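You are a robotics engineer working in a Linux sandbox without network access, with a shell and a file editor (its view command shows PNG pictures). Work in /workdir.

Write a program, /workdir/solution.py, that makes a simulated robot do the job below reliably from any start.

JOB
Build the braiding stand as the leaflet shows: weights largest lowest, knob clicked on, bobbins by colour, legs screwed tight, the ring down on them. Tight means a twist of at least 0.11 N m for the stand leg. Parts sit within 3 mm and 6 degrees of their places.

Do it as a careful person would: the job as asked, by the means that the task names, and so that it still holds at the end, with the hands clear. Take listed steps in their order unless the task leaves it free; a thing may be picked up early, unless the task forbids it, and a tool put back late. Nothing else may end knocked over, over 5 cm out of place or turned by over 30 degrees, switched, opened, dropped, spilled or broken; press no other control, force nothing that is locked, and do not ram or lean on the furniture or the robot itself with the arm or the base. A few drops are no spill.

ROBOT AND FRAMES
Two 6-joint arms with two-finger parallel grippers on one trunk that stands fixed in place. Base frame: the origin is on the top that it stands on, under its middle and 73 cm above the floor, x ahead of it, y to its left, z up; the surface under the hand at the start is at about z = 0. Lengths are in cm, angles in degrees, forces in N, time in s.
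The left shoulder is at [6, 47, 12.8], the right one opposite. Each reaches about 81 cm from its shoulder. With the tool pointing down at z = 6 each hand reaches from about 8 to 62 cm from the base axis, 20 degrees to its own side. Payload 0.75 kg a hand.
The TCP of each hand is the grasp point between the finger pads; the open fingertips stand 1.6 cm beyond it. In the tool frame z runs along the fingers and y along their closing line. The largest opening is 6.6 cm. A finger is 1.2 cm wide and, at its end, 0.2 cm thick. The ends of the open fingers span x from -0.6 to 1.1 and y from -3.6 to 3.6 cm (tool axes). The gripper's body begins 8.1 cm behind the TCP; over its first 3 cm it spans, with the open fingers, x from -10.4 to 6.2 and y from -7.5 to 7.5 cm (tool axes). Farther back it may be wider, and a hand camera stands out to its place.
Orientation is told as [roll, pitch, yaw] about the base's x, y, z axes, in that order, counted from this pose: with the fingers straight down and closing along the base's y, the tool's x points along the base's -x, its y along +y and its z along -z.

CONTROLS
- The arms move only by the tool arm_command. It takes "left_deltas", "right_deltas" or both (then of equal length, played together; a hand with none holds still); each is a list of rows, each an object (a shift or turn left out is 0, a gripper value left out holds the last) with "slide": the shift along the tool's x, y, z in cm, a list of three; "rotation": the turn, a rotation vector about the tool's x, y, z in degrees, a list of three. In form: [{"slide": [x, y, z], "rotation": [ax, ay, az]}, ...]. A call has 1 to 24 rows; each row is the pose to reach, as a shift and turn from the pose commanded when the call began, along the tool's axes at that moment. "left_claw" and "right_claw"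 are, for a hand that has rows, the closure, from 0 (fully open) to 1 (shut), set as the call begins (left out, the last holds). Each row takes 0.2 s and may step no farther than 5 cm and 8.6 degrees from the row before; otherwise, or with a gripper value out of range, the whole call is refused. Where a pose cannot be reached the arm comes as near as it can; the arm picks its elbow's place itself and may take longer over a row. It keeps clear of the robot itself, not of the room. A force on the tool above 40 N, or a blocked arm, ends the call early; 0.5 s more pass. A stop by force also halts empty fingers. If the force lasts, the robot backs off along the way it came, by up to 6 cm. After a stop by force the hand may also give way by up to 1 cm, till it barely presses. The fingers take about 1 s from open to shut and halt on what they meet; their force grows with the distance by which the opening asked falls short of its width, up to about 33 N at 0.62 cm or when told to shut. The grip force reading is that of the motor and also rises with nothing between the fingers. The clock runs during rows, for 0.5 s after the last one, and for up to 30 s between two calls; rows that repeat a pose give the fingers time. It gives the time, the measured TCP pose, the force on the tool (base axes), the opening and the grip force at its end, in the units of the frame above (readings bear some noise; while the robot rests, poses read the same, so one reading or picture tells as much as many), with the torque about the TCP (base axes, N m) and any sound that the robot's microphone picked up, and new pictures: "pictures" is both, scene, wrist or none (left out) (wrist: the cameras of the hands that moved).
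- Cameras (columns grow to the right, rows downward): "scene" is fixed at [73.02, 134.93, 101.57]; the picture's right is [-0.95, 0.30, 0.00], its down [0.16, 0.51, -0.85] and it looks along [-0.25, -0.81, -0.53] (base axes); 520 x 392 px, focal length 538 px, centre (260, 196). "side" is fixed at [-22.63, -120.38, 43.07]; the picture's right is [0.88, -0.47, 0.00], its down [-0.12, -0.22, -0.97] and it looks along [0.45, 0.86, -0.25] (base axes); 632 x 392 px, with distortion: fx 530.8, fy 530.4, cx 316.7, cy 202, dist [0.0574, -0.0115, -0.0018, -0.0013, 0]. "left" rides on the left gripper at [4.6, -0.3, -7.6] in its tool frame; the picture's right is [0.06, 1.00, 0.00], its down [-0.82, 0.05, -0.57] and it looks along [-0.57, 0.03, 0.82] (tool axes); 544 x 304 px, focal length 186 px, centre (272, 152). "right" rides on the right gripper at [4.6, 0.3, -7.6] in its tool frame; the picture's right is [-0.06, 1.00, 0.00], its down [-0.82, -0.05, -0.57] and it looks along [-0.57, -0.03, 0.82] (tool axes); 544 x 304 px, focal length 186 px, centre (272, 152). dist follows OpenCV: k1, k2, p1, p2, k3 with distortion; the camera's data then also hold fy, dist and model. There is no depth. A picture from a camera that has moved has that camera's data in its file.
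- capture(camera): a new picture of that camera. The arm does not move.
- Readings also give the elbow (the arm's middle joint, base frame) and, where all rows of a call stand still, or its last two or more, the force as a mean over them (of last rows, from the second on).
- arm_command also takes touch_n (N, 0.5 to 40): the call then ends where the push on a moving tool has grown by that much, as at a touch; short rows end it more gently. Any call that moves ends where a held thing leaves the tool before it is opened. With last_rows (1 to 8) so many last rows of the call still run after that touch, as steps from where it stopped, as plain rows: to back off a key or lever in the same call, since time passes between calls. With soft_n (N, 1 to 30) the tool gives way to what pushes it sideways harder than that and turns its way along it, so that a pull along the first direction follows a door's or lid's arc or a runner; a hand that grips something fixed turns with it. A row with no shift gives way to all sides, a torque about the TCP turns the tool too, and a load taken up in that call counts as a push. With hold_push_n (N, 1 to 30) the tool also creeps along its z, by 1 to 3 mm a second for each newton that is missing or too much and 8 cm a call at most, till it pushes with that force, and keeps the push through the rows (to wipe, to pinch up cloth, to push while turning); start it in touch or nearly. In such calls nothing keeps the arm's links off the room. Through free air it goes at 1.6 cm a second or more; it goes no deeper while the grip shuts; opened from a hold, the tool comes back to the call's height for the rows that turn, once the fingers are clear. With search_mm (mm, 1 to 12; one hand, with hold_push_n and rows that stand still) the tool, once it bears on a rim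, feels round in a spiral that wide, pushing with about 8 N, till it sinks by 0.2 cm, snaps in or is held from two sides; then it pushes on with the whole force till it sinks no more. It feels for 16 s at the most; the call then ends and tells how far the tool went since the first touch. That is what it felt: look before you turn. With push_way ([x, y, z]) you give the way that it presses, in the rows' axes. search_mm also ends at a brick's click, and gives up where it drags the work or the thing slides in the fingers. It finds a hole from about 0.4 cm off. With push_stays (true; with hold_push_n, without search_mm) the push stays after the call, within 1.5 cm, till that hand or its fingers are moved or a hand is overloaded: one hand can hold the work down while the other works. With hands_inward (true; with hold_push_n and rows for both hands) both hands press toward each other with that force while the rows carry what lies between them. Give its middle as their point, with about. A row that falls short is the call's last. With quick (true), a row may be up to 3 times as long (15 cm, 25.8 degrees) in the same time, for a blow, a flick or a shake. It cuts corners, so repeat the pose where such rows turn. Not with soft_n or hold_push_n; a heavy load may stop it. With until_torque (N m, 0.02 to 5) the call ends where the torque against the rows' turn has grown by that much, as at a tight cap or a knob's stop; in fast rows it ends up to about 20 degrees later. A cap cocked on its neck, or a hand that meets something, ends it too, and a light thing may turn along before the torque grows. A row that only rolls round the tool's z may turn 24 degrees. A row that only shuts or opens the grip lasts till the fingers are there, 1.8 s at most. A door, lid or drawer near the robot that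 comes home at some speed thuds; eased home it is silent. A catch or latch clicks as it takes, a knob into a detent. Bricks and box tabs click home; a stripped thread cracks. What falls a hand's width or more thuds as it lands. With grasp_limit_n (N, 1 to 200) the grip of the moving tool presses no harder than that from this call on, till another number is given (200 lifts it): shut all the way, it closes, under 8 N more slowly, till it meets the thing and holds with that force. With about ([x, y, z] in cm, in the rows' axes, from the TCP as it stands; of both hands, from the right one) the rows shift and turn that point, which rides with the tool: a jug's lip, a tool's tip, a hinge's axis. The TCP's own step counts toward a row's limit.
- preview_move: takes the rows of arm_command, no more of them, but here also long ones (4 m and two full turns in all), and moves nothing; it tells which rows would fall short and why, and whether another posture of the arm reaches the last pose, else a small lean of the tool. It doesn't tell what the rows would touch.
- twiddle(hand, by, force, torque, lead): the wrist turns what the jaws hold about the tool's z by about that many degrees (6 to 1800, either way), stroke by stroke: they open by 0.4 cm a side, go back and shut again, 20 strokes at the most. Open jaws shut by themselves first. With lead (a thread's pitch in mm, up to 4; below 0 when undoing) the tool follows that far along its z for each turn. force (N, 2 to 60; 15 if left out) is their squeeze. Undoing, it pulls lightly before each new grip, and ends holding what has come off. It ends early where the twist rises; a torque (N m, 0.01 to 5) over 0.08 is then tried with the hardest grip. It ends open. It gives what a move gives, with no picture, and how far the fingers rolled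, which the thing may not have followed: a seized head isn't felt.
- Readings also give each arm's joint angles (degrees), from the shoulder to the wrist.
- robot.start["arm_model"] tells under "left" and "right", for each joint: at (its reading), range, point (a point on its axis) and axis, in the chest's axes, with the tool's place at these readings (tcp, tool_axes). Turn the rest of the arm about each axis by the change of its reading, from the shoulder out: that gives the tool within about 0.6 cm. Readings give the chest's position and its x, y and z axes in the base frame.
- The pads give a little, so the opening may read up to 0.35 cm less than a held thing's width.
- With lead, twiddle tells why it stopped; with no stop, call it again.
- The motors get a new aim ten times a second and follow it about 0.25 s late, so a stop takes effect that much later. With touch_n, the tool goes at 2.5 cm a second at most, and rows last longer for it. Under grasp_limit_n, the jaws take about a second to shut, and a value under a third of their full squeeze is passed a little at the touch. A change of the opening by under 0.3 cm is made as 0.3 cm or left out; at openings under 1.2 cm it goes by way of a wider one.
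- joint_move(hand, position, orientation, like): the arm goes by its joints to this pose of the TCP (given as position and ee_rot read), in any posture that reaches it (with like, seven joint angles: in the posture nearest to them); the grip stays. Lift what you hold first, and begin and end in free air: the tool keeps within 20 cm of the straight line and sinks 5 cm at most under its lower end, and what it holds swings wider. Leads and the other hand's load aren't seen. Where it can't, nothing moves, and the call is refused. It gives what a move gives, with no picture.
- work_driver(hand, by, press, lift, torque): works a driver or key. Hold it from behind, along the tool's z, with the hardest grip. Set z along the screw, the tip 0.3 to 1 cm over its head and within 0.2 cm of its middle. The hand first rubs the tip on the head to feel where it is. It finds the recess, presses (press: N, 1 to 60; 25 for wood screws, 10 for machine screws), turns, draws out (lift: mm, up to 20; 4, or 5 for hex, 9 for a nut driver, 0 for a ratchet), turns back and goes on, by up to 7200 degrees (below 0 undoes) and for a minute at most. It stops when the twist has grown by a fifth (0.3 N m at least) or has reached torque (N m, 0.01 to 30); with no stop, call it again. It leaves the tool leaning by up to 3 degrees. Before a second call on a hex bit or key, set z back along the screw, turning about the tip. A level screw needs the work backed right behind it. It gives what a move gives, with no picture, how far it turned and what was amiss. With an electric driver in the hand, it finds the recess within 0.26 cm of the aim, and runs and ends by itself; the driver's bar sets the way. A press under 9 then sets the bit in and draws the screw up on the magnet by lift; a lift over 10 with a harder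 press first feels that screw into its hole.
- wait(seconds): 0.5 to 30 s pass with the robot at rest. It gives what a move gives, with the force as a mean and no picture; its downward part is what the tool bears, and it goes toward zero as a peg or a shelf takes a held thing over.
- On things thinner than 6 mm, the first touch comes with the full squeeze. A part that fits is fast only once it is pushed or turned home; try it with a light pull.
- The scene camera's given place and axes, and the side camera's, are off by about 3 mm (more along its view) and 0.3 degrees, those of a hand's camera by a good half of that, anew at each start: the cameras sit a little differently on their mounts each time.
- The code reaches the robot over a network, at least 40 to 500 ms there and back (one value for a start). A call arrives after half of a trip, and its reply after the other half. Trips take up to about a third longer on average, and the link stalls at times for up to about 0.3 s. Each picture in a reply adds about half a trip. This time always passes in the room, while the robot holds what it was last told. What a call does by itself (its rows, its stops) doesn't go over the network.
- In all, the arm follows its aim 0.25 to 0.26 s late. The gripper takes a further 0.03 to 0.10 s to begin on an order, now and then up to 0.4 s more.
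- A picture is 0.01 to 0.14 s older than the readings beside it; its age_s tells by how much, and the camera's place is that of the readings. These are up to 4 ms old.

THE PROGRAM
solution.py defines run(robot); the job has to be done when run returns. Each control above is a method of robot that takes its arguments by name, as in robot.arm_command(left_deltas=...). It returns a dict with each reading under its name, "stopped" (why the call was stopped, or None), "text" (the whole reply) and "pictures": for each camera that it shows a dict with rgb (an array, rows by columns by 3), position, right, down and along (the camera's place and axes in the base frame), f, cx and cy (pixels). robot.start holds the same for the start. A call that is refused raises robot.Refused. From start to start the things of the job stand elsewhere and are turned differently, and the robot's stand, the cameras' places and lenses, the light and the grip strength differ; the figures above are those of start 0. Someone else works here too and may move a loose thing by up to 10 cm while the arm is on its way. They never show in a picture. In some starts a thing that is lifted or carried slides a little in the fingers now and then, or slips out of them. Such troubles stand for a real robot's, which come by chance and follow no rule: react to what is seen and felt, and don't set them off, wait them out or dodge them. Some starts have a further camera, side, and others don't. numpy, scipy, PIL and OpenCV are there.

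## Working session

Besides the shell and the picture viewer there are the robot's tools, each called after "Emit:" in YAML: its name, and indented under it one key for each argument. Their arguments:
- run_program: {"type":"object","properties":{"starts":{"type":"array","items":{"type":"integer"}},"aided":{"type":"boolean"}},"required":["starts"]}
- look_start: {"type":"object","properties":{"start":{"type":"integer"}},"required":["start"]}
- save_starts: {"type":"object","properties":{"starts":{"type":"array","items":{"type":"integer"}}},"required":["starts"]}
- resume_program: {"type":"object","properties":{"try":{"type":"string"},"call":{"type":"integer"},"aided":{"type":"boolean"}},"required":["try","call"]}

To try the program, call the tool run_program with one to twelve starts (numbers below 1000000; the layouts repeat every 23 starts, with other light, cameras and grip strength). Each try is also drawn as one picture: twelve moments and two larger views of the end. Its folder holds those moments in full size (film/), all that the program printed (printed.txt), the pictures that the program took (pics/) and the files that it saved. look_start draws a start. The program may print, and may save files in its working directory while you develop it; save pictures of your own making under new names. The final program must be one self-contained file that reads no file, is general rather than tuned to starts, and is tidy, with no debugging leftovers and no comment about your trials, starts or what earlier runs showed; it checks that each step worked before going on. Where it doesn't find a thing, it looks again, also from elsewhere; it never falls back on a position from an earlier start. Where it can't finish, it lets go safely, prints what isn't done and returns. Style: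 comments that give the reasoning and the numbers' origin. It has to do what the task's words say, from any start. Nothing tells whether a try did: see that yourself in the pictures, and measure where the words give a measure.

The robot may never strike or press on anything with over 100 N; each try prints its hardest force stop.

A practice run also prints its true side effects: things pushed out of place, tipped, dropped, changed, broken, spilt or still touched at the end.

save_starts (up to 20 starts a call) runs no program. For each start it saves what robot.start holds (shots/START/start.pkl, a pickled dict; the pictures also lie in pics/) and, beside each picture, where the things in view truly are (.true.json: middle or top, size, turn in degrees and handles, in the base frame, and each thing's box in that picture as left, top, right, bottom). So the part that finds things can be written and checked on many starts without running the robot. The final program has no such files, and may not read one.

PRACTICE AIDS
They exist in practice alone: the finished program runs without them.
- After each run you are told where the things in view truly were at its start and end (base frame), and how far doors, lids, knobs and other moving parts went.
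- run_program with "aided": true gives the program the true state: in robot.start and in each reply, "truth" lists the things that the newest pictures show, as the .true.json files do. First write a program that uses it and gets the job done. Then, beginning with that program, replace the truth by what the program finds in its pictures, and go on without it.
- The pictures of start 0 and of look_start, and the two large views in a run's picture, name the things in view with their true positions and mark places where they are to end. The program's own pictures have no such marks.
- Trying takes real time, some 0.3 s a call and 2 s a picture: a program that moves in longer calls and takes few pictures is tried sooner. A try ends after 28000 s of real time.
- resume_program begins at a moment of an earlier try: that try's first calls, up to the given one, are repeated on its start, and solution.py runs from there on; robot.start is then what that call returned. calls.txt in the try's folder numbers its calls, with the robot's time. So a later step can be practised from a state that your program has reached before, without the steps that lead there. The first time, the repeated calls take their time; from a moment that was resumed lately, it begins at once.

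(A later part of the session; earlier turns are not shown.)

```bash
cd /workdir; cat src/c_vision.py src/d_base.py src/e_parts.py
```

```text
# ---------------------------------------------------------------- seeing

OPEN = 6.6      # the fingers' largest opening
TIP = 1.6       # the fingertips beyond the TCP
GAMMA = 2.2     # of the pictures' encoding

# Directions in log colour. Ratios of channels hardly change with shade or exposure.
BRIGHT = np.ones(3) / 3
REDDER = np.array([1., -1., 0.])    # legs and red marks against wood
WARMER = np.array([1., 0., -1.])    # brass against wood, wood against steel
WOODEN = (REDDER + WARMER) / 2      # wood against the green table, also where the sun bleaches it
GREYER = np.array([.5, -1., .5])    # paper and dark plastic against the green table
ANY = np.zeros(3)                   # any change, where the background is not known


def camera_pose(picture):
    axes = np.c_[picture['right'], picture['down'], picture['along']]
    return pose(picture['position'], Rotation.from_matrix(axes).as_matrix())


def grid(height, xs=(-4, 74), ys=(-70, 56), step=.5):
    """A level grid of places; by default all of the table that the arms can reach."""
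    x, y = np.meshgrid(np.arange(*xs, step), np.arange(*ys, step), indexing='ij')
    return np.dstack([x, y, np.full(x.shape, height)])


def finger_solids(width):
    """Blade and knuckle of both fingers in the tool's frame, traced in the hand's own pictures."""
    blade = np.vstack([box((-.65, .65), (0, .25), (TIP + .1,)), box((-1.75, 1.75), (2.3,), (-3.5,)),
                       box((-2.2, 2.8), (.25,), (-5,)), box((-2,), (.3, 2.6), (-7,))])
    knuckle = box((1, 2.9), (.25, 2.7), (-5.05, -7))
    return [(solid + [0, width / 2, 0]) * [1, sign, 1] for solid in (blade, knuckle) for sign in (-1, 1)]


def in_front(frame, corners):
    """The corners of what is left of a convex solid when it is cut off 1.5 cm before the camera."""
    depth = carry(frame, corners)[:, 2] - 1.5
    front = depth > 0
    share = (depth[front, None] / (depth[front, None] - depth[~front]))[..., None]
    cuts = corners[front, None] + share * (corners[~front] - corners[front, None])
    return np.vstack([corners[front], cuts.reshape(-1, 3)])


class Piece:
    """A convex solid, or a flat mark on one, whose outline a picture should show.

    `colour` is the direction in log colour that is higher inside than outside, by `least` or more;
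    without it the piece only hides others. `trust` weighs its edge points.
    """

    def __init__(self, corners, colour=None, least=.08, trust=1., layer=0, fine=False):
        self.corners, self.colour, self.least, self.trust = corners, colour, least, trust
        self.layer = layer      # -1: lies under all else, 0: ordered by distance, 1: a mark on top
        self.fine = fine        # too close to another edge to be told from it at a distance
        self.middle = corners.mean(0)


class View:
    """A hand camera's picture, with the arm's readings at that moment."""

    def __init__(self, picture, arm):
        self.arm, self.q, self.width = arm, arm.q.copy(), arm.width
        self.rgb, self.focal = picture['rgb'], picture['f']
        self.centre = np.array([picture['cx'], picture['cy']]) - .5
        self.log = np.log(self.rgb.astype(np.float32) + 10)     # the offset tames noise in the dark
        self.hidden = np.zeros(self.rgb.shape[:2], np.uint8)
        for solid in finger_solids(arm.width):
            self.paint(self.hidden, carry(inverse(arm.lens()), solid), 4)
        self.fingers = self.hidden.copy()
        if arm.load:
            self.paint(self.hidden, carry(inverse(arm.lens()) @ arm.held, arm.load.points), 7)

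    @property
    def camera(self):
        return self.arm.tool(self.q) @ self.arm.lens()

    def pixels(self, points):
        """Pixel places of points in the camera's frame."""
        return points[..., :2] / np.maximum(points[..., 2:], .3) * self.focal + self.centre

    def paint(self, mask, corners, margin):
        """Marks a convex solid, given in the camera's frame, in a mask."""
        corners = in_front(np.eye(4), corners)
        if len(corners) > 2:
            hull = cv2.convexHull(self.pixels(corners).clip(-5e3, 5e3).round().astype(np.int32))
            cv2.fillConvexPoly(mask, hull, 1)
            cv2.polylines(mask, [hull], True, 1, 2 * margin)

    def shows(self, pixels, hidden=None):
        """Which of these pixels lie in the picture and clear of the fingers."""
        hidden = self.hidden if hidden is None else hidden
        at = pixels.round().astype(int)
        inside = ((at > 1) & (at < np.array(hidden.shape[::-1]) - 2)).all(-1)
        inside[inside] = hidden[at[inside][:, 1], at[inside][:, 0]] == 0
        return inside

    def sample(self, pixels):
        """Log colours at a two-dimensional array of pixel places."""
        return cv2.remap(self.log, pixels.astype(np.float32), None, cv2.INTER_LINEAR,
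                         borderMode=cv2.BORDER_REPLICATE)

    def colours(self, points):
        """Log colours at a two-dimensional array of places in the room, and which are in sight."""
        seen = carry(inverse(self.camera), points)
        pixels = self.pixels(seen).clip(-9, 9999)
        return self.sample(pixels), self.shows(pixels) & (seen[..., 2] > .5)

    @cached_property
    def table(self):
        """The table's log colour: that of the greener half of the ground in sight."""
        ground, seen = self.colours(grid(0, (5, 55), (-55, 45), 1.))
        ground = ground[seen] if seen.any() else np.zeros((1, 3))
        return np.median(ground[ground @ REDDER <= np.median(ground @ REDDER)], axis=0)

    def tints(self, points):
        """Like `colours`, but counted from the table's colour."""
        colours, seen = self.colours(points)
        return colours - self.table, seen

    @cached_property
    def bare(self):
        """A mask of the pixels that show bare table."""
        tints = cv2.GaussianBlur(self.log, (0, 0), 1) - self.table
        return (tints @ GREYER < .06) & (abs(tints @ WARMER) < .13)

    def outline(self, frame, corners, gap):
        """Points `gap` pixels apart on a convex solid's outline, and the outward normals there."""
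        corners = in_front(frame, corners)
        seen = carry(frame, corners)
        if len(corners) < 3:
            return np.zeros((0, 3)), np.zeros((0, 2))
        pixels = self.pixels(seen)
        a = cv2.convexHull(pixels.astype(np.float32), returnPoints=False)[:, 0]
        b = np.roll(a, -1)
        sides = pixels[b] - pixels[a]
        lengths = norm(sides, axis=1) + 1e-9
        ends = np.r_[0, np.cumsum(lengths)]
        along = np.arange(gap / 2, ends[-1], gap)
        k = np.searchsorted(ends, along) - 1
        t = (along - ends[k]) / lengths[k]
        t = t * seen[a[k], 2] / (t * seen[a[k], 2] + (1 - t) * seen[b[k], 2])   # undo perspective
        points = corners[a[k]] + (corners[b[k]] - corners[a[k]]) * t[:, None]
        return points, np.c_[sides[k, 1], -sides[k, 0]] / lengths[k, None]

    def edges(self, pixels, normals, colours, reach):
        """Offset along each normal of the best colour step within reach, and that step's size."""
        offsets = np.arange(-reach - 3, reach + 3.01, .5)
        line = pixels[:, None] + normals[:, None] * offsets[None, :, None]
        aside = .8 * np.c_[-normals[:, 1], normals[:, 0]][:, None]
        # A lens blurs light, not its logarithm: only in linear light does an edge stay in its place.
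        light = np.exp(GAMMA * (self.sample(line + aside) + self.sample(line - aside)) / 2)
        profile = light / light.mean(1, keepdims=True) / GAMMA
        taps = np.arange(-6, 7) * .5
        kernel = -taps * np.exp(-(taps / .9) ** 2 / 2)
        step = cv2.filter2D(profile, -1, kernel[None] / kernel[kernel > 0].sum())[:, 5:-5]
        step = np.where(colours.any(1)[:, None], (step * colours[:, None]).sum(2), norm(step, axis=2))
        offsets = offsets[6:-6]
        left, mid, right = step[:, :-2], step[:, 1:-1], step[:, 2:]
        score = np.where((mid > left) & (mid >= right), mid * np.exp(-.7 * (offsets / reach) ** 2), 0)
        best = np.arange(len(pixels)), score.argmax(1)
        a, b, c = left[best], mid[best], right[best]
        peak = offsets[best[1]] + (.25 * (a - c) / np.minimum(a - 2 * b + c, -1e-6)).clip(-.5, .5)
        return peak, np.where(score[best] > 0, b, 0)

    def match(self, frame, pieces, reach, hidden):
        """Pairs the pieces' visible outline points with edges of the picture."""
        hidden, found = hidden.copy(), []
        order = sorted(range(len(pieces)),
                       key=lambda k: (-pieces[k].layer, norm(carry(frame, pieces[k].middle))))
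        for k in order:
            piece = pieces[k]
            if piece.colour is not None:
                points, normals = self.outline(frame, piece.corners, 2.)
                keep = self.shows(self.pixels(carry(frame, points)), hidden)
                found.append((points[keep], normals[keep], np.full(keep.sum(), k)))
            if piece.layer == 0:
                self.paint(hidden, carry(frame, piece.corners), 2)
        points, normals, which = (np.concatenate(column) for column in zip(*found))
        pixels = self.pixels(carry(frame, points))
        if not len(points):
            return points, normals, pixels, which, np.zeros(0)
        colours = np.array([np.zeros(3) if p.colour is None else p.colour for p in pieces])
        offsets, steps = self.edges(pixels, normals, colours[which], reach)
        trust = np.array([p.trust for p in pieces])[which]
        trust[steps < np.array([p.least for p in pieces])[which]] = 0
        return points, normals, pixels + normals * offsets[:, None], which, trust

    def fit(self, pieces, guess, spread, reaches, hidden=None, start=None):
        """Moves a model, from a guess in the camera's frame, till its outlines lie on edges.

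        `spread` is the guess's covariance; `reaches` are the search distances in pixels, round by
        round. Neighbouring edge points share their errors, so each counts as good to only 0.8 px.
        """
        hidden = self.hidden if hidden is None else hidden
        prior, frame = np.linalg.inv(spread), guess if start is None else start
        for reach in reaches:
            points, normals, targets, which, trust = self.match(frame, pieces, reach, hidden)
            scale = max(.8, reach * .3)
            for _ in range(3):
                seen = carry(frame, points)
                miss = ((targets - self.pixels(seen)) * normals).sum(1)
                depth = seen[:, 2:]
                slope = self.focal / depth * np.c_[normals, -(normals * seen[:, :2]).sum(1) / depth[:, 0]]
                rows = np.c_[slope, np.radians(np.cross(seen - frame[:3, 3], slope))]
                weight = trust / (1 + (miss / scale) ** 2) ** 2 / scale ** 2
                information = rows.T @ (rows * weight[:, None]) + prior
                pull = rows.T @ (miss * weight) - prior @ difference(frame, guess)
                frame = displaced(frame, np.linalg.solve(information, pull))
        return Fit(frame, np.linalg.inv(information), which, (trust > 0) & (abs(miss) < 1.2))


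class Fit:
    """A model's pose in the camera's frame, and how well the picture bears it out."""

    def __init__(self, frame, spread, which, good):
        self.frame, self.spread, self.which, self.good = frame, spread, which, good
        self.count = int(good.sum())

    def share(self, pieces=None):
        """The part of the (chosen) pieces' visible outline that lies on an edge."""
        good = self.good if pieces is None else self.good[np.isin(self.which, pieces)]
        return good.sum() / (len(good) + 4)

    def merit(self):
        """Ranks unlike models: a plain one that fits a part of a thing explains fewer of its edges."""
        return self.count * self.share() ** 2


def spread_in(axes, shift, tilt):
    """Covariance of a pose whose errors along and about the given axes have these sizes."""
    root = np.zeros((6, 6))
    root[:3, :3], root[3:, 3:] = axes * shift, axes * tilt
    return root @ root.T


# ---------------------------------------------------------------- the base as a calibration target

# Sizes of the kit, measured in the hand cameras' pictures. The base's frame has its origin on the
# table under the rod, and the red triangle on its -y side.
BOARD, BOARD_TOP = 11.5, 2.2
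ROD_TOP, PIN_TOP, STUD_TOP = 8.2, 4.4, 3.6
STUDS = np.array([[4, -4], [4, 4], [-4, 4], [-4, -4]], float)
PINS = np.array([rot_z(90 * k)[:2, :2] @ at for k in range(4) for at in ([3.1, -9.21], [9.21, -3.1])])
PIN_COLOURS = ['yellow', 'blue', 'green', 'red'] * 2    # the leaflet, anticlockwise from the triangle


def peg(radius, top, at, bottom=BOARD_TOP):
    return lathe([(radius, bottom), (radius, top - .1), (radius - .1, top)], (*at, 0), 16)


def base_pieces(seated=()):
    """The base's outlines; the parts that are seated on it, as (kind, place), hide some of them."""
    def covered(at):
        return max([place[2] + kind.height for kind, place in seated
                    if norm(place[:2] - at) < 1 and kind is not RING], default=BOARD_TOP)

    board = np.vstack([box((-r, r), (-r, r), zs)
                       for r, zs in ((BOARD - .2, (0, BOARD_TOP)), (BOARD, (.2, BOARD_TOP - .2)))])
    pegs = ([(.39, ROD_TOP, (0, 0), -.5 * WARMER - .6 * BRIGHT)]
            + [(.25, PIN_TOP, at, .6 * WARMER - .5 * BRIGHT) for at in PINS]
            + [(.37, STUD_TOP, at, -WARMER) for at in STUDS])
    return ([Piece(board, WOODEN, .06, trust=.5, layer=-1)]
            + [Piece(lathe([(kind.radius + .1, 0), (kind.radius + .1, kind.height)], place))
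               for kind, place in seated]
            + [Piece(peg(radius, top, at, covered(at)), colour)
               for radius, top, at, colour in pegs if covered(at) < top - .5])


class Calibration:
    """A Kalman filter for both arms' reading errors and the base's place, fed by views of the base.

    The state holds the 15 errors of each arm (6 joint offsets, 3 sags, 6 for the camera's mount),
    then x, y and yaw of the base.
    """

    ARM_DOUBT = np.r_[[2.5] * 6, [.7] * 3, [.2] * 3, [.2] * 3]      # as the robot's data sheet has it
    ARM_DRIFT = np.r_[[.01] * 6, np.zeros(9)]
    VIEW_NOISE = np.diag(np.r_[[.03] * 3, [.08] * 3] ** 2)          # what the error model leaves over

    def __init__(self, arms):
        self.slots = {arm: slice(15 * k, 15 * k + 15) for k, arm in enumerate(arms)}
        self.state = np.zeros(33)
        self.spread = np.diag(np.r_[self.ARM_DOUBT, self.ARM_DOUBT, 1, 1, 1] ** 2)
        for arm, slot in self.slots.items():
            arm.errors = self.state[slot]       # a view into the state, so the arms stay up to date

    @property
    def base(self):
        return self.base_pose(self.state)

    @staticmethod
    def base_pose(state):
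        return pose((state[30], state[31], 0), rot_z(state[32]))

    def set_base(self, place, doubt):
        """Starts afresh from a rough (x, y, yaw) that is good to about `doubt` cm."""
        self.state[30:] = place
        self.spread[30:], self.spread[:, 30:] = 0, 0
        self.spread[30:, 30:] = np.diag([doubt, doubt, 3 * doubt]) ** 2

    def loosen(self, doubt):
        """The base stands loose: a touch may have shifted it by about this much."""
        self.spread[30:, 30:] += np.diag([doubt, doubt, 4 * doubt]) ** 2

    def seen_from(self, view, state):
        errors = state[self.slots[view.arm]]
        return inverse(view.arm.tool(view.q, errors) @ view.arm.lens(errors)) @ self.base_pose(state)

    def slopes(self, function):
        """A pose that depends on the state, and its derivative by the state."""
        now = function(self.state)
        return now, np.array([difference(function(self.state + step), now) / .01
                              for step in .01 * np.eye(33)]).T

    def observe(self, view, pieces, hidden=None, start=None):
        """Fits the base in a view and learns from it; returns None if the picture does not agree."""
        guess, slopes = self.slopes(lambda state: self.seen_from(view, state))
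        expected = slopes @ self.spread @ slopes.T + self.VIEW_NOISE
        # Search as far as the base's corners can be off. Thin pegs only help once the board is near.
        doubt = np.sqrt(np.trace(expected[:3, :3])) + .2 * np.sqrt(np.trace(expected[3:, 3:]))
        reach = 2 * doubt * view.focal / norm(guess[:3, 3])
        rough = [r for r in (20, 14, 10) if r < 1.5 * reach]
        if rough:
            board = pieces[:1] + [piece for piece in pieces if piece.colour is None]
            start = view.fit(board, guess, expected, rough, hidden, start).frame
        fit = view.fit(pieces, guess, expected, (6, 4, 3, 2, 2), hidden, start)
        log('  base %.2f %d' % (fit.share(), fit.count), difference(fit.frame, guess))  #D
        if fit.count < 60 or fit.share() < .55:
            return None
        gain = self.spread @ slopes.T @ np.linalg.inv(expected)
        change = gain @ difference(fit.frame, guess)
        self.state += change
        self.spread += gain @ (fit.spread - expected) @ gain.T
        # Linearising over a large correction is off by some 5 % of it; that much is left open.
        drift = np.r_[self.ARM_DRIFT, self.ARM_DRIFT, .005, .005, .01]
        self.spread = (self.spread + self.spread.T) / 2 + np.diag((.05 * change) ** 2 + drift ** 2)
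        return fit


# ---------------------------------------------------------------- the loose parts

class Kind:
    """A sort of part: its looks and the ways to hold it. Its origin is the middle of its underside."""

    def __init__(self, name, radius, height, pieces, grasps, width=None):
        self.name, self.radius, self.height, self.pieces = name, radius, height, pieces
        self.plain = [piece for piece in pieces if not piece.fine]      # what shows from afar
        self.grasps = grasps                    # poses of the tool in the part's frame
        self.width = width or 2 * radius        # between the fingers
        self.opening = min(OPEN, self.width + 1.6)
        levels = np.linspace(0, height, 2 + int(height / 3))
        self.points = lathe([(radius, z) for z in levels], sides=8 + int(3 * radius))


def grasp(lean, height, depth, aside=0.):
    """The tool's pose that pinches a part at this height, `depth` beyond the TCP."""
    axes = tool_axes(0, lean)
    return pose((0, aside, height) - depth * axes[:, 2], axes)


# Leaning the hand, with the part upright, adds up to 9 cm of reach.
LEANS = (0, 8, 15, 22, 28)


def low_grasps(height, depth, aside=0., leans=LEANS):
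    """Grasps near the table; they rise with the lean so that the tips' corners stay 0.25 cm up."""
    return [grasp(lean, height + .006 * lean, depth, aside) for lean in leans]


def disc(radius, bottom, top, bevel=.06, sides=40):
    return lathe([(radius - bevel, bottom), (radius, bottom + bevel), (radius, top - bevel),
                  (radius - bevel, top)], sides=sides)


def mark(radius, height, colour, least, at=(0, 0), trust=1., fine=False):
    return Piece(lathe([(radius, height)], (*at, 0)), colour, least, trust, 1, fine)


def weight(name, diameter):
    pieces = [Piece(disc(diameter / 2, 0, 1.2), ANY, .1), mark(diameter / 2 - .04, 1.2, ANY, .1, trust=.3),
              mark(.475, 1.2, -BRIGHT, .1)]
    return Kind(name + ' weight', diameter / 2, 1.2, pieces, low_grasps(.8, 1.1))


def bobbin(name, label):
    pieces = [Piece(disc(1.7, 2.78, 3.6), ANY, .1), Piece(disc(1.5, .9, 2.78)), Piece(disc(1.7, 0, .7), ANY, .1),
              mark(1.66, 3.6, ANY, .1, trust=.3), mark(1.43, 3.6, label, .1, fine=True),
              mark(.68, 3.6, -label, .1, fine=True), mark(.34, 3.6, -BRIGHT, .15)]
    return Kind(name + ' bobbin', 1.7, 3.6, pieces, [grasp(lean, 3., 0) for lean in LEANS])


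WEIGHTS = [weight('largest', 4.8), weight('large', 4.1), weight('small', 3.4), weight('smallest', 2.7)]
KNOB = Kind('knob', 1.1, 2.2, [Piece(lathe([(1.1, 0), (1.1, 1.6), (.95, 2), (.6, 2.2)]), 2 * GREYER - BRIGHT)],
            low_grasps(1.1, .9))
BOBBINS = {colour: bobbin(colour, label) for colour, label in
           dict(yellow=WARMER, red=REDDER, green=-REDDER, blue=-WARMER).items()}

RACK_TOP, LEG_SHOULDER = 1.4, 13.
# The more the hand leans the lower it holds a leg, or else the foot would leave the picture.
LEG = Kind('leg', 1.1, 14.5, [Piece(disc(1.1, 0, LEG_SHOULDER, .03), REDDER - .3 * BRIGHT),
                              Piece(lathe([(.58, LEG_SHOULDER), (.58, 14.2), (.4, 14.5)]), ANY),
                              Piece(lathe([(1.08, LEG_SHOULDER)]), ANY, trust=.3), mark(.4, 14.5, ANY, .08)],
           [grasp(lean, 11 - lean / 16, 0) for lean in (0, 8, 15, 20, 24)])

# The ring is too wide for the fingers: they take it by its wall, one of them in the bore.
RING_RIM, RING_BORE = 8.05, 2.5
RING_HOLES = [2, 3, 4, 5]       # among its pieces
RING = Kind('ring', RING_RIM, 1.6,
            [Piece(disc(RING_RIM, 0, 1.6, sides=96), WOODEN, .04, layer=-1), mark(RING_BORE, 1.6, ANY, .06)]
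            + [mark(.65, 1.6, -BRIGHT, .1, at, 2.) for at in STUDS],
            [tool for side in (-1, 1) for tool in low_grasps(.9, 1., side * (RING_RIM + RING_BORE) / 2, LEANS[:4])],
            RING_RIM - RING_BORE)
```

```bash
cd /workdir; cat src/f_find.py src/g_plan.py
```

```text
# ---------------------------------------------------------------- finding things from afar

def ramp(values, low, high):
    return np.clip((values - low) / (high - low), 0, 1)


def blurred(values, sigma):
    return cv2.GaussianBlur(values.astype(np.float32), (0, 0), sigma)


def clearance(places, cylinders):
    """The distance from each place to the nearest of the cylinders (x, y, radius, ...)."""
    return (cdist(places[:, :2], cylinders[:, :2]) - cylinders[:, 2]).min(1, initial=np.inf)


def peaks(score, least, apart):
    """Indices of the local maxima above a bound, the highest first."""
    top = cv2.dilate(score.astype(np.float32), np.ones((2 * apart + 1,) * 2, np.uint8))
    found = np.argwhere((score.astype(np.float32) >= top) & (score > least))
    return sorted(map(tuple, found), key=lambda at: -score[at])


def match_wood(views, height, shape, yaws, avoid=None):
    """Place and yaw at which a flat wooden shape best explains the views, and the share explained.

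    shape(x, y) is 1 on the wood and negative where bare table has to show around it.
    """
    places = grid(height)
    votes, count = np.zeros(places.shape[:2]), np.zeros(places.shape[:2])
    for view in views:
        tints, seen = view.tints(places)
        votes += seen * (2 * ramp(tints @ WOODEN, .03, .13) - 1)
        count += seen
    wood = (votes / np.maximum(count, 1)).astype(np.float32)
    if avoid is not None:
        wood[norm(places[..., :2] - avoid[:2], axis=2) < BOARD] = -1
    patch, best = grid(0, (-20, 20.1), (-20, 20.1)), (-np.inf,)
    for yaw in yaws:
        x, y, _ = np.moveaxis(patch @ rot_z(yaw), 2, 0)
        template = shape(x, y).astype(np.float32)
        score = cv2.filter2D(wood, -1, template, borderType=cv2.BORDER_CONSTANT) / abs(template).sum()
        at = np.unravel_index(score.argmax(), score.shape)
        best = max(best, (score[at], *places[at][:2], yaw))
    return np.array(best[1:]), best[0]


def board_shape(x, y):
    out = np.maximum(abs(x), abs(y)) - BOARD
    return (out < 0) - 1. * ((out > 0) & (out < 2.5))


def ring_shape(x, y):
    r = np.hypot(x, y)
    return ((r > RING_BORE) & (r < RING.radius)) - 2. * (r < RING_BORE) - 1. * ((r > RING.radius) & (r < 10))


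def find_ring(views, base):
    """The ring's pose on the table, or None."""
    place, score = match_wood(views, RING.height, ring_shape, [0], base[:3, 3])
    if score < .35:
        return None
    found = []
    for view in views:
        back = inverse(view.camera)
        spread = spread_in(back[:3, :3], (.7, .7, .2), (.2, .2, 8))
        for yaw in range(0, 90, 15):
            fit = view.fit(RING.pieces, back @ pose((*place[:2], 0), rot_z(yaw)), spread, (6, 4, 3, 2))
            found.append((fit.count * fit.share(RING_HOLES), view.camera @ fit.frame))
    worth, frame = max(found, key=lambda item: item[0])
    return frame if worth > 20 else None


def find_legs(views):
    """Places of upright legs: columns that look red-brown from foot to top in every view."""
    votes = count = 0
    for view in views:
        for height in (4, 7, 10, 13):
            tints, seen = view.tints(grid(height))
            votes, count = votes + seen * ramp(tints @ REDDER, .25, .45), count + seen
    score = blurred(votes / (count + .5), 1.2)
    return [(grid(0)[at], score[at]) for at in peaks(score, .6, 6)]


def stands_free(view, kind, place):
    """The share of bare table on a line 0.6 cm outside the part's outline."""
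    back = inverse(view.camera) @ pose(place)
    points, _ = view.outline(back, lathe([(kind.radius + .6, 0), (kind.radius + .6, kind.height)]), 2)
    pixels = view.pixels(carry(back, points))
    columns, rows = pixels[view.shows(pixels)].round().astype(int).T
    return view.bare[rows, columns].sum() / (len(rows) + 1)


def ringed_kinds(view, middle):
    """The kinds that the colour on a circle of 1.05 cm allows: there lie both label and brass."""
    tints = view.tints(lathe([(1.05, 0)], middle, 16)[None])[0][0]
    red, warm = tints @ REDDER, tints @ WARMER
    reddish = red > np.maximum(.3, .65 * warm)
    brassy = (warm > .25) | (tints @ BRIGHT > .15) & (red > .03)       # brass may glare white
    for kinds, agree in (([BOBBINS['blue']], warm < -.15), ([BOBBINS['green']], (red < -.04) & (warm > -.05)),
                         ([BOBBINS['red']], reddish), (WEIGHTS + [BOBBINS['yellow']], brassy)):
        if agree.mean() > .8:
            return kinds
    return []


def suspects(view):
    """(kind, place) pairs worth a fit: a small part has a hole in a coloured ring, or is dark."""
    step, level = .2, 2.4
    eye = view.camera[:3, 3]
    places = grid(level, step=step)
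    tints, seen = view.tints(places)
    seen = (blurred(seen, .5 / step) > .97) & (norm(places - eye, axis=2) < 52)
    radius = norm(grid(0, (-1.4, 1.5), (-1.4, 1.5), step), axis=2)
    ring, core = (radius > .8) & (radius < 1.3), radius < .45
    contrast = cv2.filter2D(tints, -1, ring / ring.sum() - core / core.sum())
    holes = (peaks(np.hypot(contrast @ REDDER, contrast @ WARMER) * seen, .06, 2)
             + peaks(contrast @ BRIGHT * seen, .12, 2))
    plastic = tints @ KNOB.pieces[0].colour
    blobs = blurred(plastic, .8 / step) - blurred(plastic, 2 / step)
    found = [(at, kind, kind.height) for at in set(holes) for kind in ringed_kinds(view, places[at])]
    found += [(at, KNOB, KNOB.height / 2) for at in peaks(blobs * seen, .08, 6) if abs(tints[at] @ WARMER) < .2]
    for at, kind, height in found:
        place = (eye + (places[at] - eye) * (height - eye[2]) / (level - eye[2])) * [1, 1, 0]
        if stands_free(view, kind, place) > .5:
            yield kind, place


def fit_standing(view, kind, place, pieces, step):
    """The best of nine fits of an upright part that start `step` apart around a place."""
    back = inverse(view.camera)
    spread = spread_in(back[:3, :3], (.7, .7, .15), (.2, .2, .01))
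    reach = step * view.focal / norm(carry(back, place))
    return max((view.fit(pieces, back @ pose(place), spread, (max(reach, 2), 2, 2), start=back @ pose(place + aside))
                for aside in box((0, -step, step), (0, -step, step), (0,))), key=Fit.share)


def sightings(view):
    """(worth, kind, place) of what may be small parts in a view from afar; they may overlap."""
    back = inverse(view.camera)
    spread = spread_in(back[:3, :3], (.3, .3, .15), (.2, .2, .01))
    for kind, place in suspects(view):
        fit = (fit_standing(view, kind, place, kind.plain, .4) if kind is KNOB
               else view.fit(kind.plain, back @ pose(place), spread, (2, 2)))
        # From afar a bobbin's rings blur into each other, and even a true one shares only 0.7.
        worth = min(.9, fit.share() + .2) if kind in BOBBINS.values() else fit.share()
        if worth > .55:
            yield worth * stands_free(view, kind, place), kind, (view.camera @ fit.frame)[:3, 3]


def find_parts(views):
    """Merges the views' sightings; a part is the surer the more of the views in reach show it."""
    groups = []
    for worth, kind, place in sorted((s for view in views for s in sightings(view)), key=lambda s: -s[0]):
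        group = next((g for g in groups if g[0] is kind and norm((g[1] - place)[:2]) < .8), None)
        if group:
            group[2].append(worth)
        else:
            groups.append((kind, place, [worth]))
    found = []
    for kind, place, worths in groups:
        rim = lathe([(kind.radius + .3, kind.height)], place, 8)[None]
        chances = sum(view.colours(rim)[1].all() and norm(view.camera[:3, 3] - place) < 46 for view in views)
        found.append((np.mean(worths[:2]) * min(1, len(worths) / (chances + .5)) ** .25, kind, place))
    return sorted(found, key=lambda item: -item[0])


def find_clutter(views, known):
    """Upright cylinders (x, y, radius, top) for the leaflet and the wall, and for all small strangers.

    A spot is free where a third of the near views see bare table on it.
    """
    places, seen, bare = grid(0, step=1.), 0, 0
    for view in views:
        tints, in_view = view.tints(places)
        in_view &= norm(places - view.camera[:3, 3], axis=2) < 52
        glare = (tints + view.table).max(2) > np.log(240)       # sunlit table loses its green
        green = (blurred(tints @ GREYER, .6) < .03) & (abs(tints @ WARMER) < .15)
        seen, bare = seen + in_view, bare + (in_view & (green | glare))
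    table, x, places = bare > seen / 3, places[..., 0], places[..., :2]
    solid = (seen > 0) & ~table & (clearance(places.reshape(-1, 2), known) > 2).reshape(x.shape)
    solid = cv2.morphologyEx(np.uint8(solid), cv2.MORPH_OPEN, np.ones((2, 2), np.uint8))
    _, labels, stats, _ = cv2.connectedComponentsWithStats(cv2.dilate(solid, np.ones((3, 3), np.uint8)))
    # The leaflet hides all behind it, but leans back: it rises by less than 1.6 cm for each cm.
    large = (solid > 0) & (stats[labels, cv2.CC_STAT_AREA] > 250)
    behind = np.cumsum(np.maximum.accumulate(large, axis=0), axis=0)
    sparse = np.indices(x.shape).sum(0) % 2 == 0
    leaflet = np.dstack([places, np.ones(x.shape), np.minimum(1.6 * behind, 30)])[sparse & (behind > 0)]
    # The wall rises where the table ends, and its sill stands out by some 3 cm.
    wall = [(np.percentile(x[table], 99.9) + 8, y, 10, 60) for y in range(-70, 60, 4)]
    strangers = [(*at, 1, 11) for at in places[sparse & (solid > 0) & (behind == 0)]]
    return np.vstack([leaflet, wall]), np.reshape(strangers, (-1, 4))


# ---------------------------------------------------------------- keeping clear and in reach

# Obstacles are upright cylinders (x, y, radius, top). These are the robot's own post and feet.
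ROBOT = [(0, 0, 5.5, 11), (-6, 0, 5, 99)] + [(6, y, r, top) for y in (-47, 47) for r, top in ((10.5, 3), (6.5, 18))]
FINGERTIPS = np.array([0, 0, TIP])
YAWS = np.arange(0, 360, 15)


def hand_points(width):
    """Points on the hand's outside in the tool's frame, from its data sheet and its own pictures."""
    finger = []
    for z in np.linspace(TIP, -7, 9):
        root = min(1, (TIP - z) / 5.9)
        finger.append(box(np.array([-1, 0, 1]) * (.6 + 2.2 * root), width / 2 + np.array([0, .2 + 2.4 * root]), (z,)))
    finger = np.vstack(finger)
    rail = box((-2.2, 2.2), np.linspace(-7.5, 7.5, 11), (-7.5,))
    camera = box((4.2, 6.2), (-1, 1), (-7.6,))
    housing = box((-11, -9, -7, -5), (-2.3, 0, 2.3), (-8.3, -12.5))
    return np.vstack([finger, finger * [1, -1, 1], rail, camera, housing, lathe([(3.5, -13), (3.5, -20)], sides=8)])


def crowding(tool, points, obstacles):
    """A cost that begins 2 cm from an obstacle and grows steeply under 0.5 cm."""
    at = carry(tool, points)
    near = obstacles[(norm(obstacles[:, :2] - tool[:2, 3], axis=1) < obstacles[:, 2] + 20)
                     & (obstacles[:, 3] > at[:, 2].min() - 2)]
    gaps = np.maximum(cdist(at[:, :2], near[:, :2]) - near[:, 2], at[:, 2:] - near[:, 3]).min(0)
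    costs = .5 * np.maximum(2 - gaps, 0) ** 2 + 30 * np.maximum(.5 - gaps, 0)
    return np.sort(costs)[-3:].sum()


def strain(arm, tool):
    """A cost for postures that work badly: a stretched elbow or a straight wrist magnify all errors."""
    if arm.margin(tool) < 2:
        return np.inf
    q = arm.readings_for(tool)
    return (max(0, 55 - q[2]) / 12) ** 2 + (max(0, 30 - q[4]) / 10) ** 2 + (q[5] / 170) ** 2


def stance_costs(arm, kind, hold, frame, rise, obstacles):
    """For each of YAWS, the cost of holding a part at a frame so turned, and of hovering over it."""
    points, costs = hand_points(kind.opening), []
    for yaw in YAWS:
        tool = frame @ pose(axes=rot_z(yaw)) @ hold
        cost = max(strain(arm, raised(tool, rise)), strain(arm, tool))
        costs.append(cost + crowding(tool, points, obstacles) if cost < np.inf else cost)
    return np.array(costs)


class Move:
    """A way to carry a part: the arm, the tool's pose in the part's frame, and that frame at the end."""

    def __init__(self, cost=np.inf, arm=None, hold=None, target=None):
        self.cost, self.arm, self.hold, self.target = cost, arm, hold, target


def best_move(arms, kind, source, target, rise, obstacles):
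    """The cheapest Move between two frames; `rise` is how far over the target the part must hover."""
    best = Move()
    # Round parts may be turned at will; the ring's holes only line up at each quarter turn.
    allowed = (YAWS[:, None] - YAWS) % 90 == 0 if kind is RING else True
    for arm in arms:
        for hold in kind.grasps:
            leaning = (np.degrees(np.arccos(min(1, -hold[2, 2]))) / 14) ** 2
            if leaning > best.cost:
                continue
            taking = stance_costs(arm, kind, hold, source, 3, obstacles)
            if taking.min() + leaning > best.cost:
                continue
            giving = stance_costs(arm, kind, hold, target, rise, obstacles)
            costs = np.where(allowed, taking[:, None] + giving + leaning, np.inf)
            i, k = np.unravel_index(costs.argmin(), costs.shape)
            if costs[i, k] < best.cost:
                best = Move(costs[i, k], arm, pose(axes=rot_z(YAWS[i])) @ hold,
                            target @ pose(axes=rot_z(YAWS[k] - YAWS[i])))
    return best


def within_reach(arm, tool, pivot):
    """Tilts a pose toward the shoulder, about a point of the tool, till the arm can reach it."""
    foot = carry(tool, pivot)
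    tilt = pose(foot, turn(-1.5 * np.cross(UP, heading(bearing(foot - arm.shoulder))))) @ pose(-foot)
    for _ in range(35):
        q = arm.readings_for(tool)
        if q[2] > 27 and q[4] < 118:
            break
        tool = tilt @ tool
    return tool


def plumb_line(arm, tool, heights):
    """Joint readings that hold the tool at these heights over a pose, as upright as reach allows."""
    pivot = arm.held[:3, 3] if arm.load else FINGERTIPS
    return [arm.readings_for(within_reach(arm, raised(tool, height), pivot)) for height in heights]


def find_route(arm, goal, obstacles, lift):
    """Joint readings that lead up by at least `lift`, across and down to a goal, clear of obstacles."""
    points = hand_points(arm.width)
    if arm.load:
        points = np.vstack([points, carry(arm.held, arm.load.points)])

    def cost(q):
        return crowding(arm.tool(q), points, obstacles) + 100 * ((q < arm.LOW - 3) | (q > arm.HIGH + 3)).any()

    def column(tool):
        stops = plumb_line(arm, tool, heights)
        return stops, np.cumsum([cost(q) for q in stops]) + .1 * heights

    heights = np.arange(0, 25, 2.)
    (up, up_costs), (down, down_costs) = column(arm.tool()), column(goal)
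    pairs = [(i, k) for i in (0, 1, 2, 3, 5, 7, 9, 12) for k in (0, 1, 2, 3, 5, 7, 9, 12) if heights[i] >= lift]
    least, route = np.inf, None
    for i, k in sorted(pairs, key=lambda pair: up_costs[pair[0]] + down_costs[pair[1]]):
        a, b = up[i], down[k]
        # Straight across in joint space, or with the waist turning first or last.
        for detour, bends in ((0, [a, b]), (1, [a, np.r_[b[0], a[1:]], b]), (1, [a, np.r_[a[0], b[1:]], b])):
            total = up_costs[i] + down_costs[k] + detour
            for first, second in zip(bends, bends[1:]):
                step = difference(arm.chain(second)[0], arm.chain(first)[0])
                count = 3 + int(norm(step[:3]) / 1.5 + abs(second - first)[5] / 10)
                for q in np.linspace(first, second, count)[1:-1]:
                    total += cost(q) if total < least else 0
            if total < least:
                least, route = total, up[1:i + 1] + bends[1:-1] + down[k::-1]
    log('  route %.1f' % least, len(route))  #D
    return route


def gaze(arm, target, distance, yaw):
    """A pose that shows a place in the middle of the strip which the fingers leave free."""
    for lean in range(0, 50, 5):
        axes = tool_axes(yaw, lean)
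        tool = pose(target - distance * axes @ rot_y(-9) @ UP - axes @ arm.lens()[:3, 3], axes)
        if arm.margin(tool) > 5:
            return tool
    return None
```

```bash
cd /workdir; cat src/h_bench.py
```

```text
# ---------------------------------------------------------------- what lies where

class Part:
    """A loose part that is thought to stand at a frame; `worth` is how sure that is."""

    def __init__(self, kind, frame, worth):
        self.kind, self.frame, self.worth = kind, frame, worth

    @property
    def place(self):
        return self.frame[:3, 3]

    def overlaps(self, other):
        return norm((self.place - other.place)[:2]) < self.kind.radius + other.kind.radius - .3


class Bench:
    """The robot's picture of the table, and the moves that keep it up to date."""

    def __init__(self, robot):
        self.left, self.right = self.arms = Arm(robot, 'left'), Arm(robot, 'right')
        self.calibration = Calibration(self.arms)
        self.loose = []             # Parts; the less sure ones may overlap others
        self.seated = []            # (kind, place in the base's frame)
        self.rack = []              # obstacles that stay when the legs have left it
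        self.room = self.strangers = np.zeros((0, 4))
        self.ceiling = 17           # the hands stay above this till the table has been surveyed
        self.parked, self.working = set(), self.left

    @property
    def base(self):
        return self.calibration.base

    def obstacles(self, without=None):
        """All that a hand must keep clear of, but for the part that it is after."""
        solid = [without] if without else []
        for part in sorted(self.loose, key=lambda part: -part.worth):
            if part.worth > .55 and not any(part.overlaps(other) for other in solid):
                solid.append(part)
        rim = [rot_z(90 * k)[:2, :2] @ (BOARD - 1, along) for k in range(4) for along in np.arange(-10.5, 10, 1.5)]
        on_base = np.array([(*at, 1, BOARD_TOP) for at in rim] + [(0, 0, .4, ROD_TOP)]
                           + [(*at, .25, PIN_TOP) for at in PINS] + [(*at, .4, STUD_TOP) for at in STUDS]
                           + [(*place[:2], kind.radius, place[2] + kind.height) for kind, place in self.seated])
        on_base[:, :2] = carry(self.base, on_base[:, :3])[:, :2]
        loose = np.reshape([(*part.place[:2], part.kind.radius, part.place[2] + part.kind.height)
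                            for part in solid], (-1, 4))
        unseen = [(0, 0, 999, self.ceiling)] if self.ceiling else []
        return np.vstack([ROBOT + self.rack + unseen, on_base, loose[bool(without):], self.room,
                          self.strangers[clearance(self.strangers, loose) > 2]])

    def travel(self, arm, goal, lift=0):
        """Moves a hand to a pose; the other arm makes room first."""
        self.park(self.left if arm is self.right else self.right)
        self.parked.discard(arm)
        self.working = arm
        arm.renew_aim()
        arm.tour(find_route(arm, goal, self.obstacles(), lift))

    def park(self, arm):
        """Puts a hand high in front of its own shoulder."""
        if arm not in self.parked:
            self.working = arm
            arm.renew_aim()
            arm.tour(find_route(arm, pose(arm.shoulder + (28, 0, 16), tool_axes(0)), self.obstacles(), 2))
            self.parked.add(arm)

    def views_of(self, arm, aims, distance):
        """Pictures of the table around each (x, y, yaw) that the arm can look at."""
        views = []
        for x, y, yaw in aims:
            tool = gaze(arm, np.array([x, y, 0.]), distance, yaw)
            if tool is not None:
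                self.travel(arm, tool)
                if not arm.load:
                    arm.grip(OPEN)
                views.append(arm.look())
        return views

    def find_base(self, arm, doubt, known=True):
        """Finds the board from high up, looking first where it was last seen or in the table's middle."""
        x, y = self.base[:2, 3] if known else (30, 4)
        yaw = bearing(np.array([x, y, 0]) - arm.shoulder)
        for shift in ((0, 0), (-8, 0), (0, 12), (0, -12), (10, 0), (0, 26), (0, -26)):
            for view in self.views_of(arm, [(x + shift[0], y + shift[1], yaw)], 44):
                place, score = match_wood([view], BOARD_TOP, board_shape, range(0, 90, 3))
                log('board', place, '%.2f' % score)  #D
                if score < (.35 if known else .6):
                    continue
                if known:       # the board looks alike at each quarter turn
                    place[2] = self.calibration.state[32] + wrap(place[2] - self.calibration.state[32], 90)
                    self.calibration.loosen(doubt)
                else:
                    self.calibration.set_base(place, doubt)
                start = inverse(view.camera) @ pose((*place[:2], 0), rot_z(place[2]))
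                if self.calibration.observe(view, base_pieces(self.seated), start=start):
                    return view
        raise Failure('the base was not found')

    def calibrate(self, arm):
        """Looks at the base from the postures in which the arm will work on it."""
        centre = self.base[:3, 3]
        yaw = bearing(centre - arm.shoulder)
        views = []
        for back, height, lean, twist in ((8, 22, 0, 0), (4, 15, 0, 0), (5, 14, 0, 65), (5, 14, 0, -65), (8, 12, 30, 0)):
            tool = pose(centre - back * heading(yaw) + height * UP, tool_axes(yaw + twist, lean))
            for _ in range(30):
                if arm.margin(tool) < 5:
                    tool[:3, 3] -= heading(yaw)
                elif crowding(tool, hand_points(OPEN), self.obstacles()) > 0:
                    tool[2, 3] += 1
            self.travel(arm, tool)
            views.append(arm.look())
            self.calibration.observe(views[-1], base_pieces())
        return views

    def find_triangle(self, views):
        """Turns the base's frame so that the red triangle, 10.5 cm from the rod, lies on its -y side."""
        redness = []
        for quarter in range(4):
            patch = carry(self.base @ pose(axes=rot_z(90 * quarter)), grid(BOARD_TOP, (-2, 2.1), (-10.9, -9.8), .2))
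            steps = []
            for view in views:
                colours, seen = view.colours(patch)
                if seen.all():
                    red = (colours @ REDDER).mean(1)
                    steps.append(red[8:13].mean() - max(red[:4].mean(), red[-4:].mean()))
            redness.append(np.median(steps) if steps else 0)
        log('triangle', np.array(redness))  #D
        if max(redness) < .1:
            raise Failure('the triangle on the base was not found')
        self.calibration.state[32] += 90 * np.argmax(redness)

    def on_table(self, place):
        """False for the base, and for the leaflet with its pictures of the parts."""
        return abs(carry(inverse(self.base), place)).max() > BOARD and clearance(place[None], self.room)[0] > 0

    def forget(self, views, kinds):
        """Drops the parts of these kinds whose places the views show, as they are about to be told anew."""
        def shown(part):
            rim = lathe([(min(part.kind.radius, 2.4), part.kind.height)], part.place, 8)[None]
            return any(view.colours(rim)[1].all() and norm(view.camera[:3, 3] - part.place) < 46 for view in views)
        self.loose = [part for part in self.loose if part.kind not in kinds or not shown(part)]

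    def note_small_parts(self, views):
        self.forget(views, WEIGHTS + [KNOB] + list(BOBBINS.values()))
        for worth, kind, place in find_parts(views):
            part = Part(kind, pose(place), worth)
            again = any(other.kind is kind and other.overlaps(part) for other in self.loose)
            if worth > .4 and not again and self.on_table(place):
                self.loose.append(part)

    def note_large_parts(self, views):
        self.loose = [part for part in self.loose if part.kind not in (LEG, RING)]
        for place, worth in find_legs(views):
            if self.on_table(place):
                self.loose.append(Part(LEG, pose(place + RACK_TOP * UP), worth))
                self.rack += [(*place[:2], 2.8, RACK_TOP), (*place[:2], .4, RACK_TOP + 2.5)]
        ring = find_ring(views, self.base)
        if ring is not None:
            self.loose.append(Part(RING, pose(ring[:3, 3], rot_z(bearing(ring[:, 0]))), 1))

    def survey_left(self, distance=42):
        return self.views_of(self.left, [(42, 28, 0), (28, 28, 0), (14, 28, 0), (20, 28, -45), (22, 36, -90),
                                         (22, 22, -90)], distance)

    def survey_right(self, distance=35):
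        """Two sweeps at right angles; the strips are 0.4 of the distance wide and overlap."""
        step = distance / 3.5
        return self.views_of(self.right, [(33, y, 90) for y in np.arange(4, -50, -step)]
                             + [(x, -26, 0) for x in np.arange(58, 2, -step)], distance)

    def explore(self):
        """Calibrates both arms on the base and finds everything on the table."""
        base_views = [self.find_base(self.left, 5, known=False)]
        left_views = self.survey_left()
        self.note_large_parts(left_views)
        self.ceiling = 5        # with the legs known, only low parts are left to find
        base_views += self.calibrate(self.left)
        base_views += [self.find_base(self.right, .05)] + self.calibrate(self.right)
        self.find_triangle(base_views + left_views)
        self.ceiling = 17
        views = self.survey_right()
        self.rack = []
        self.note_large_parts(left_views)       # once more, with the finished calibration
        self.note_small_parts(views + left_views)
        self.ceiling = None
        known = np.vstack([self.obstacles(), (*self.base[:2, 3], BOARD, 0)])
        self.room, self.strangers = find_clutter(views + left_views, known)
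        self.loose = [part for part in self.loose if self.on_table(part.place)]
        show_world(self)  #D

    def search_for(self, kind, near, effort):
        """Looks for a part again: around where it was, then all over the table, then from nearer."""
        if kind in (LEG, RING):
            self.note_large_parts(self.survey_left(42 - 3 * min(effort, 2)))
        elif effort == 0 and near is not None:
            arm = min(self.arms, key=lambda arm: norm(near - arm.shoulder))
            yaw = bearing(near - arm.shoulder)
            self.note_small_parts(self.views_of(
                arm, [(*(near + along * heading(yaw))[:2], yaw + twist) for along, twist in ((-8, 0), (0, 50), (6, 0))], 32))
        else:
            self.note_small_parts(self.survey_right(35 if effort < 2 else 26) + (self.survey_left() if effort > 1 else []))
        show_world(self)  #D
```

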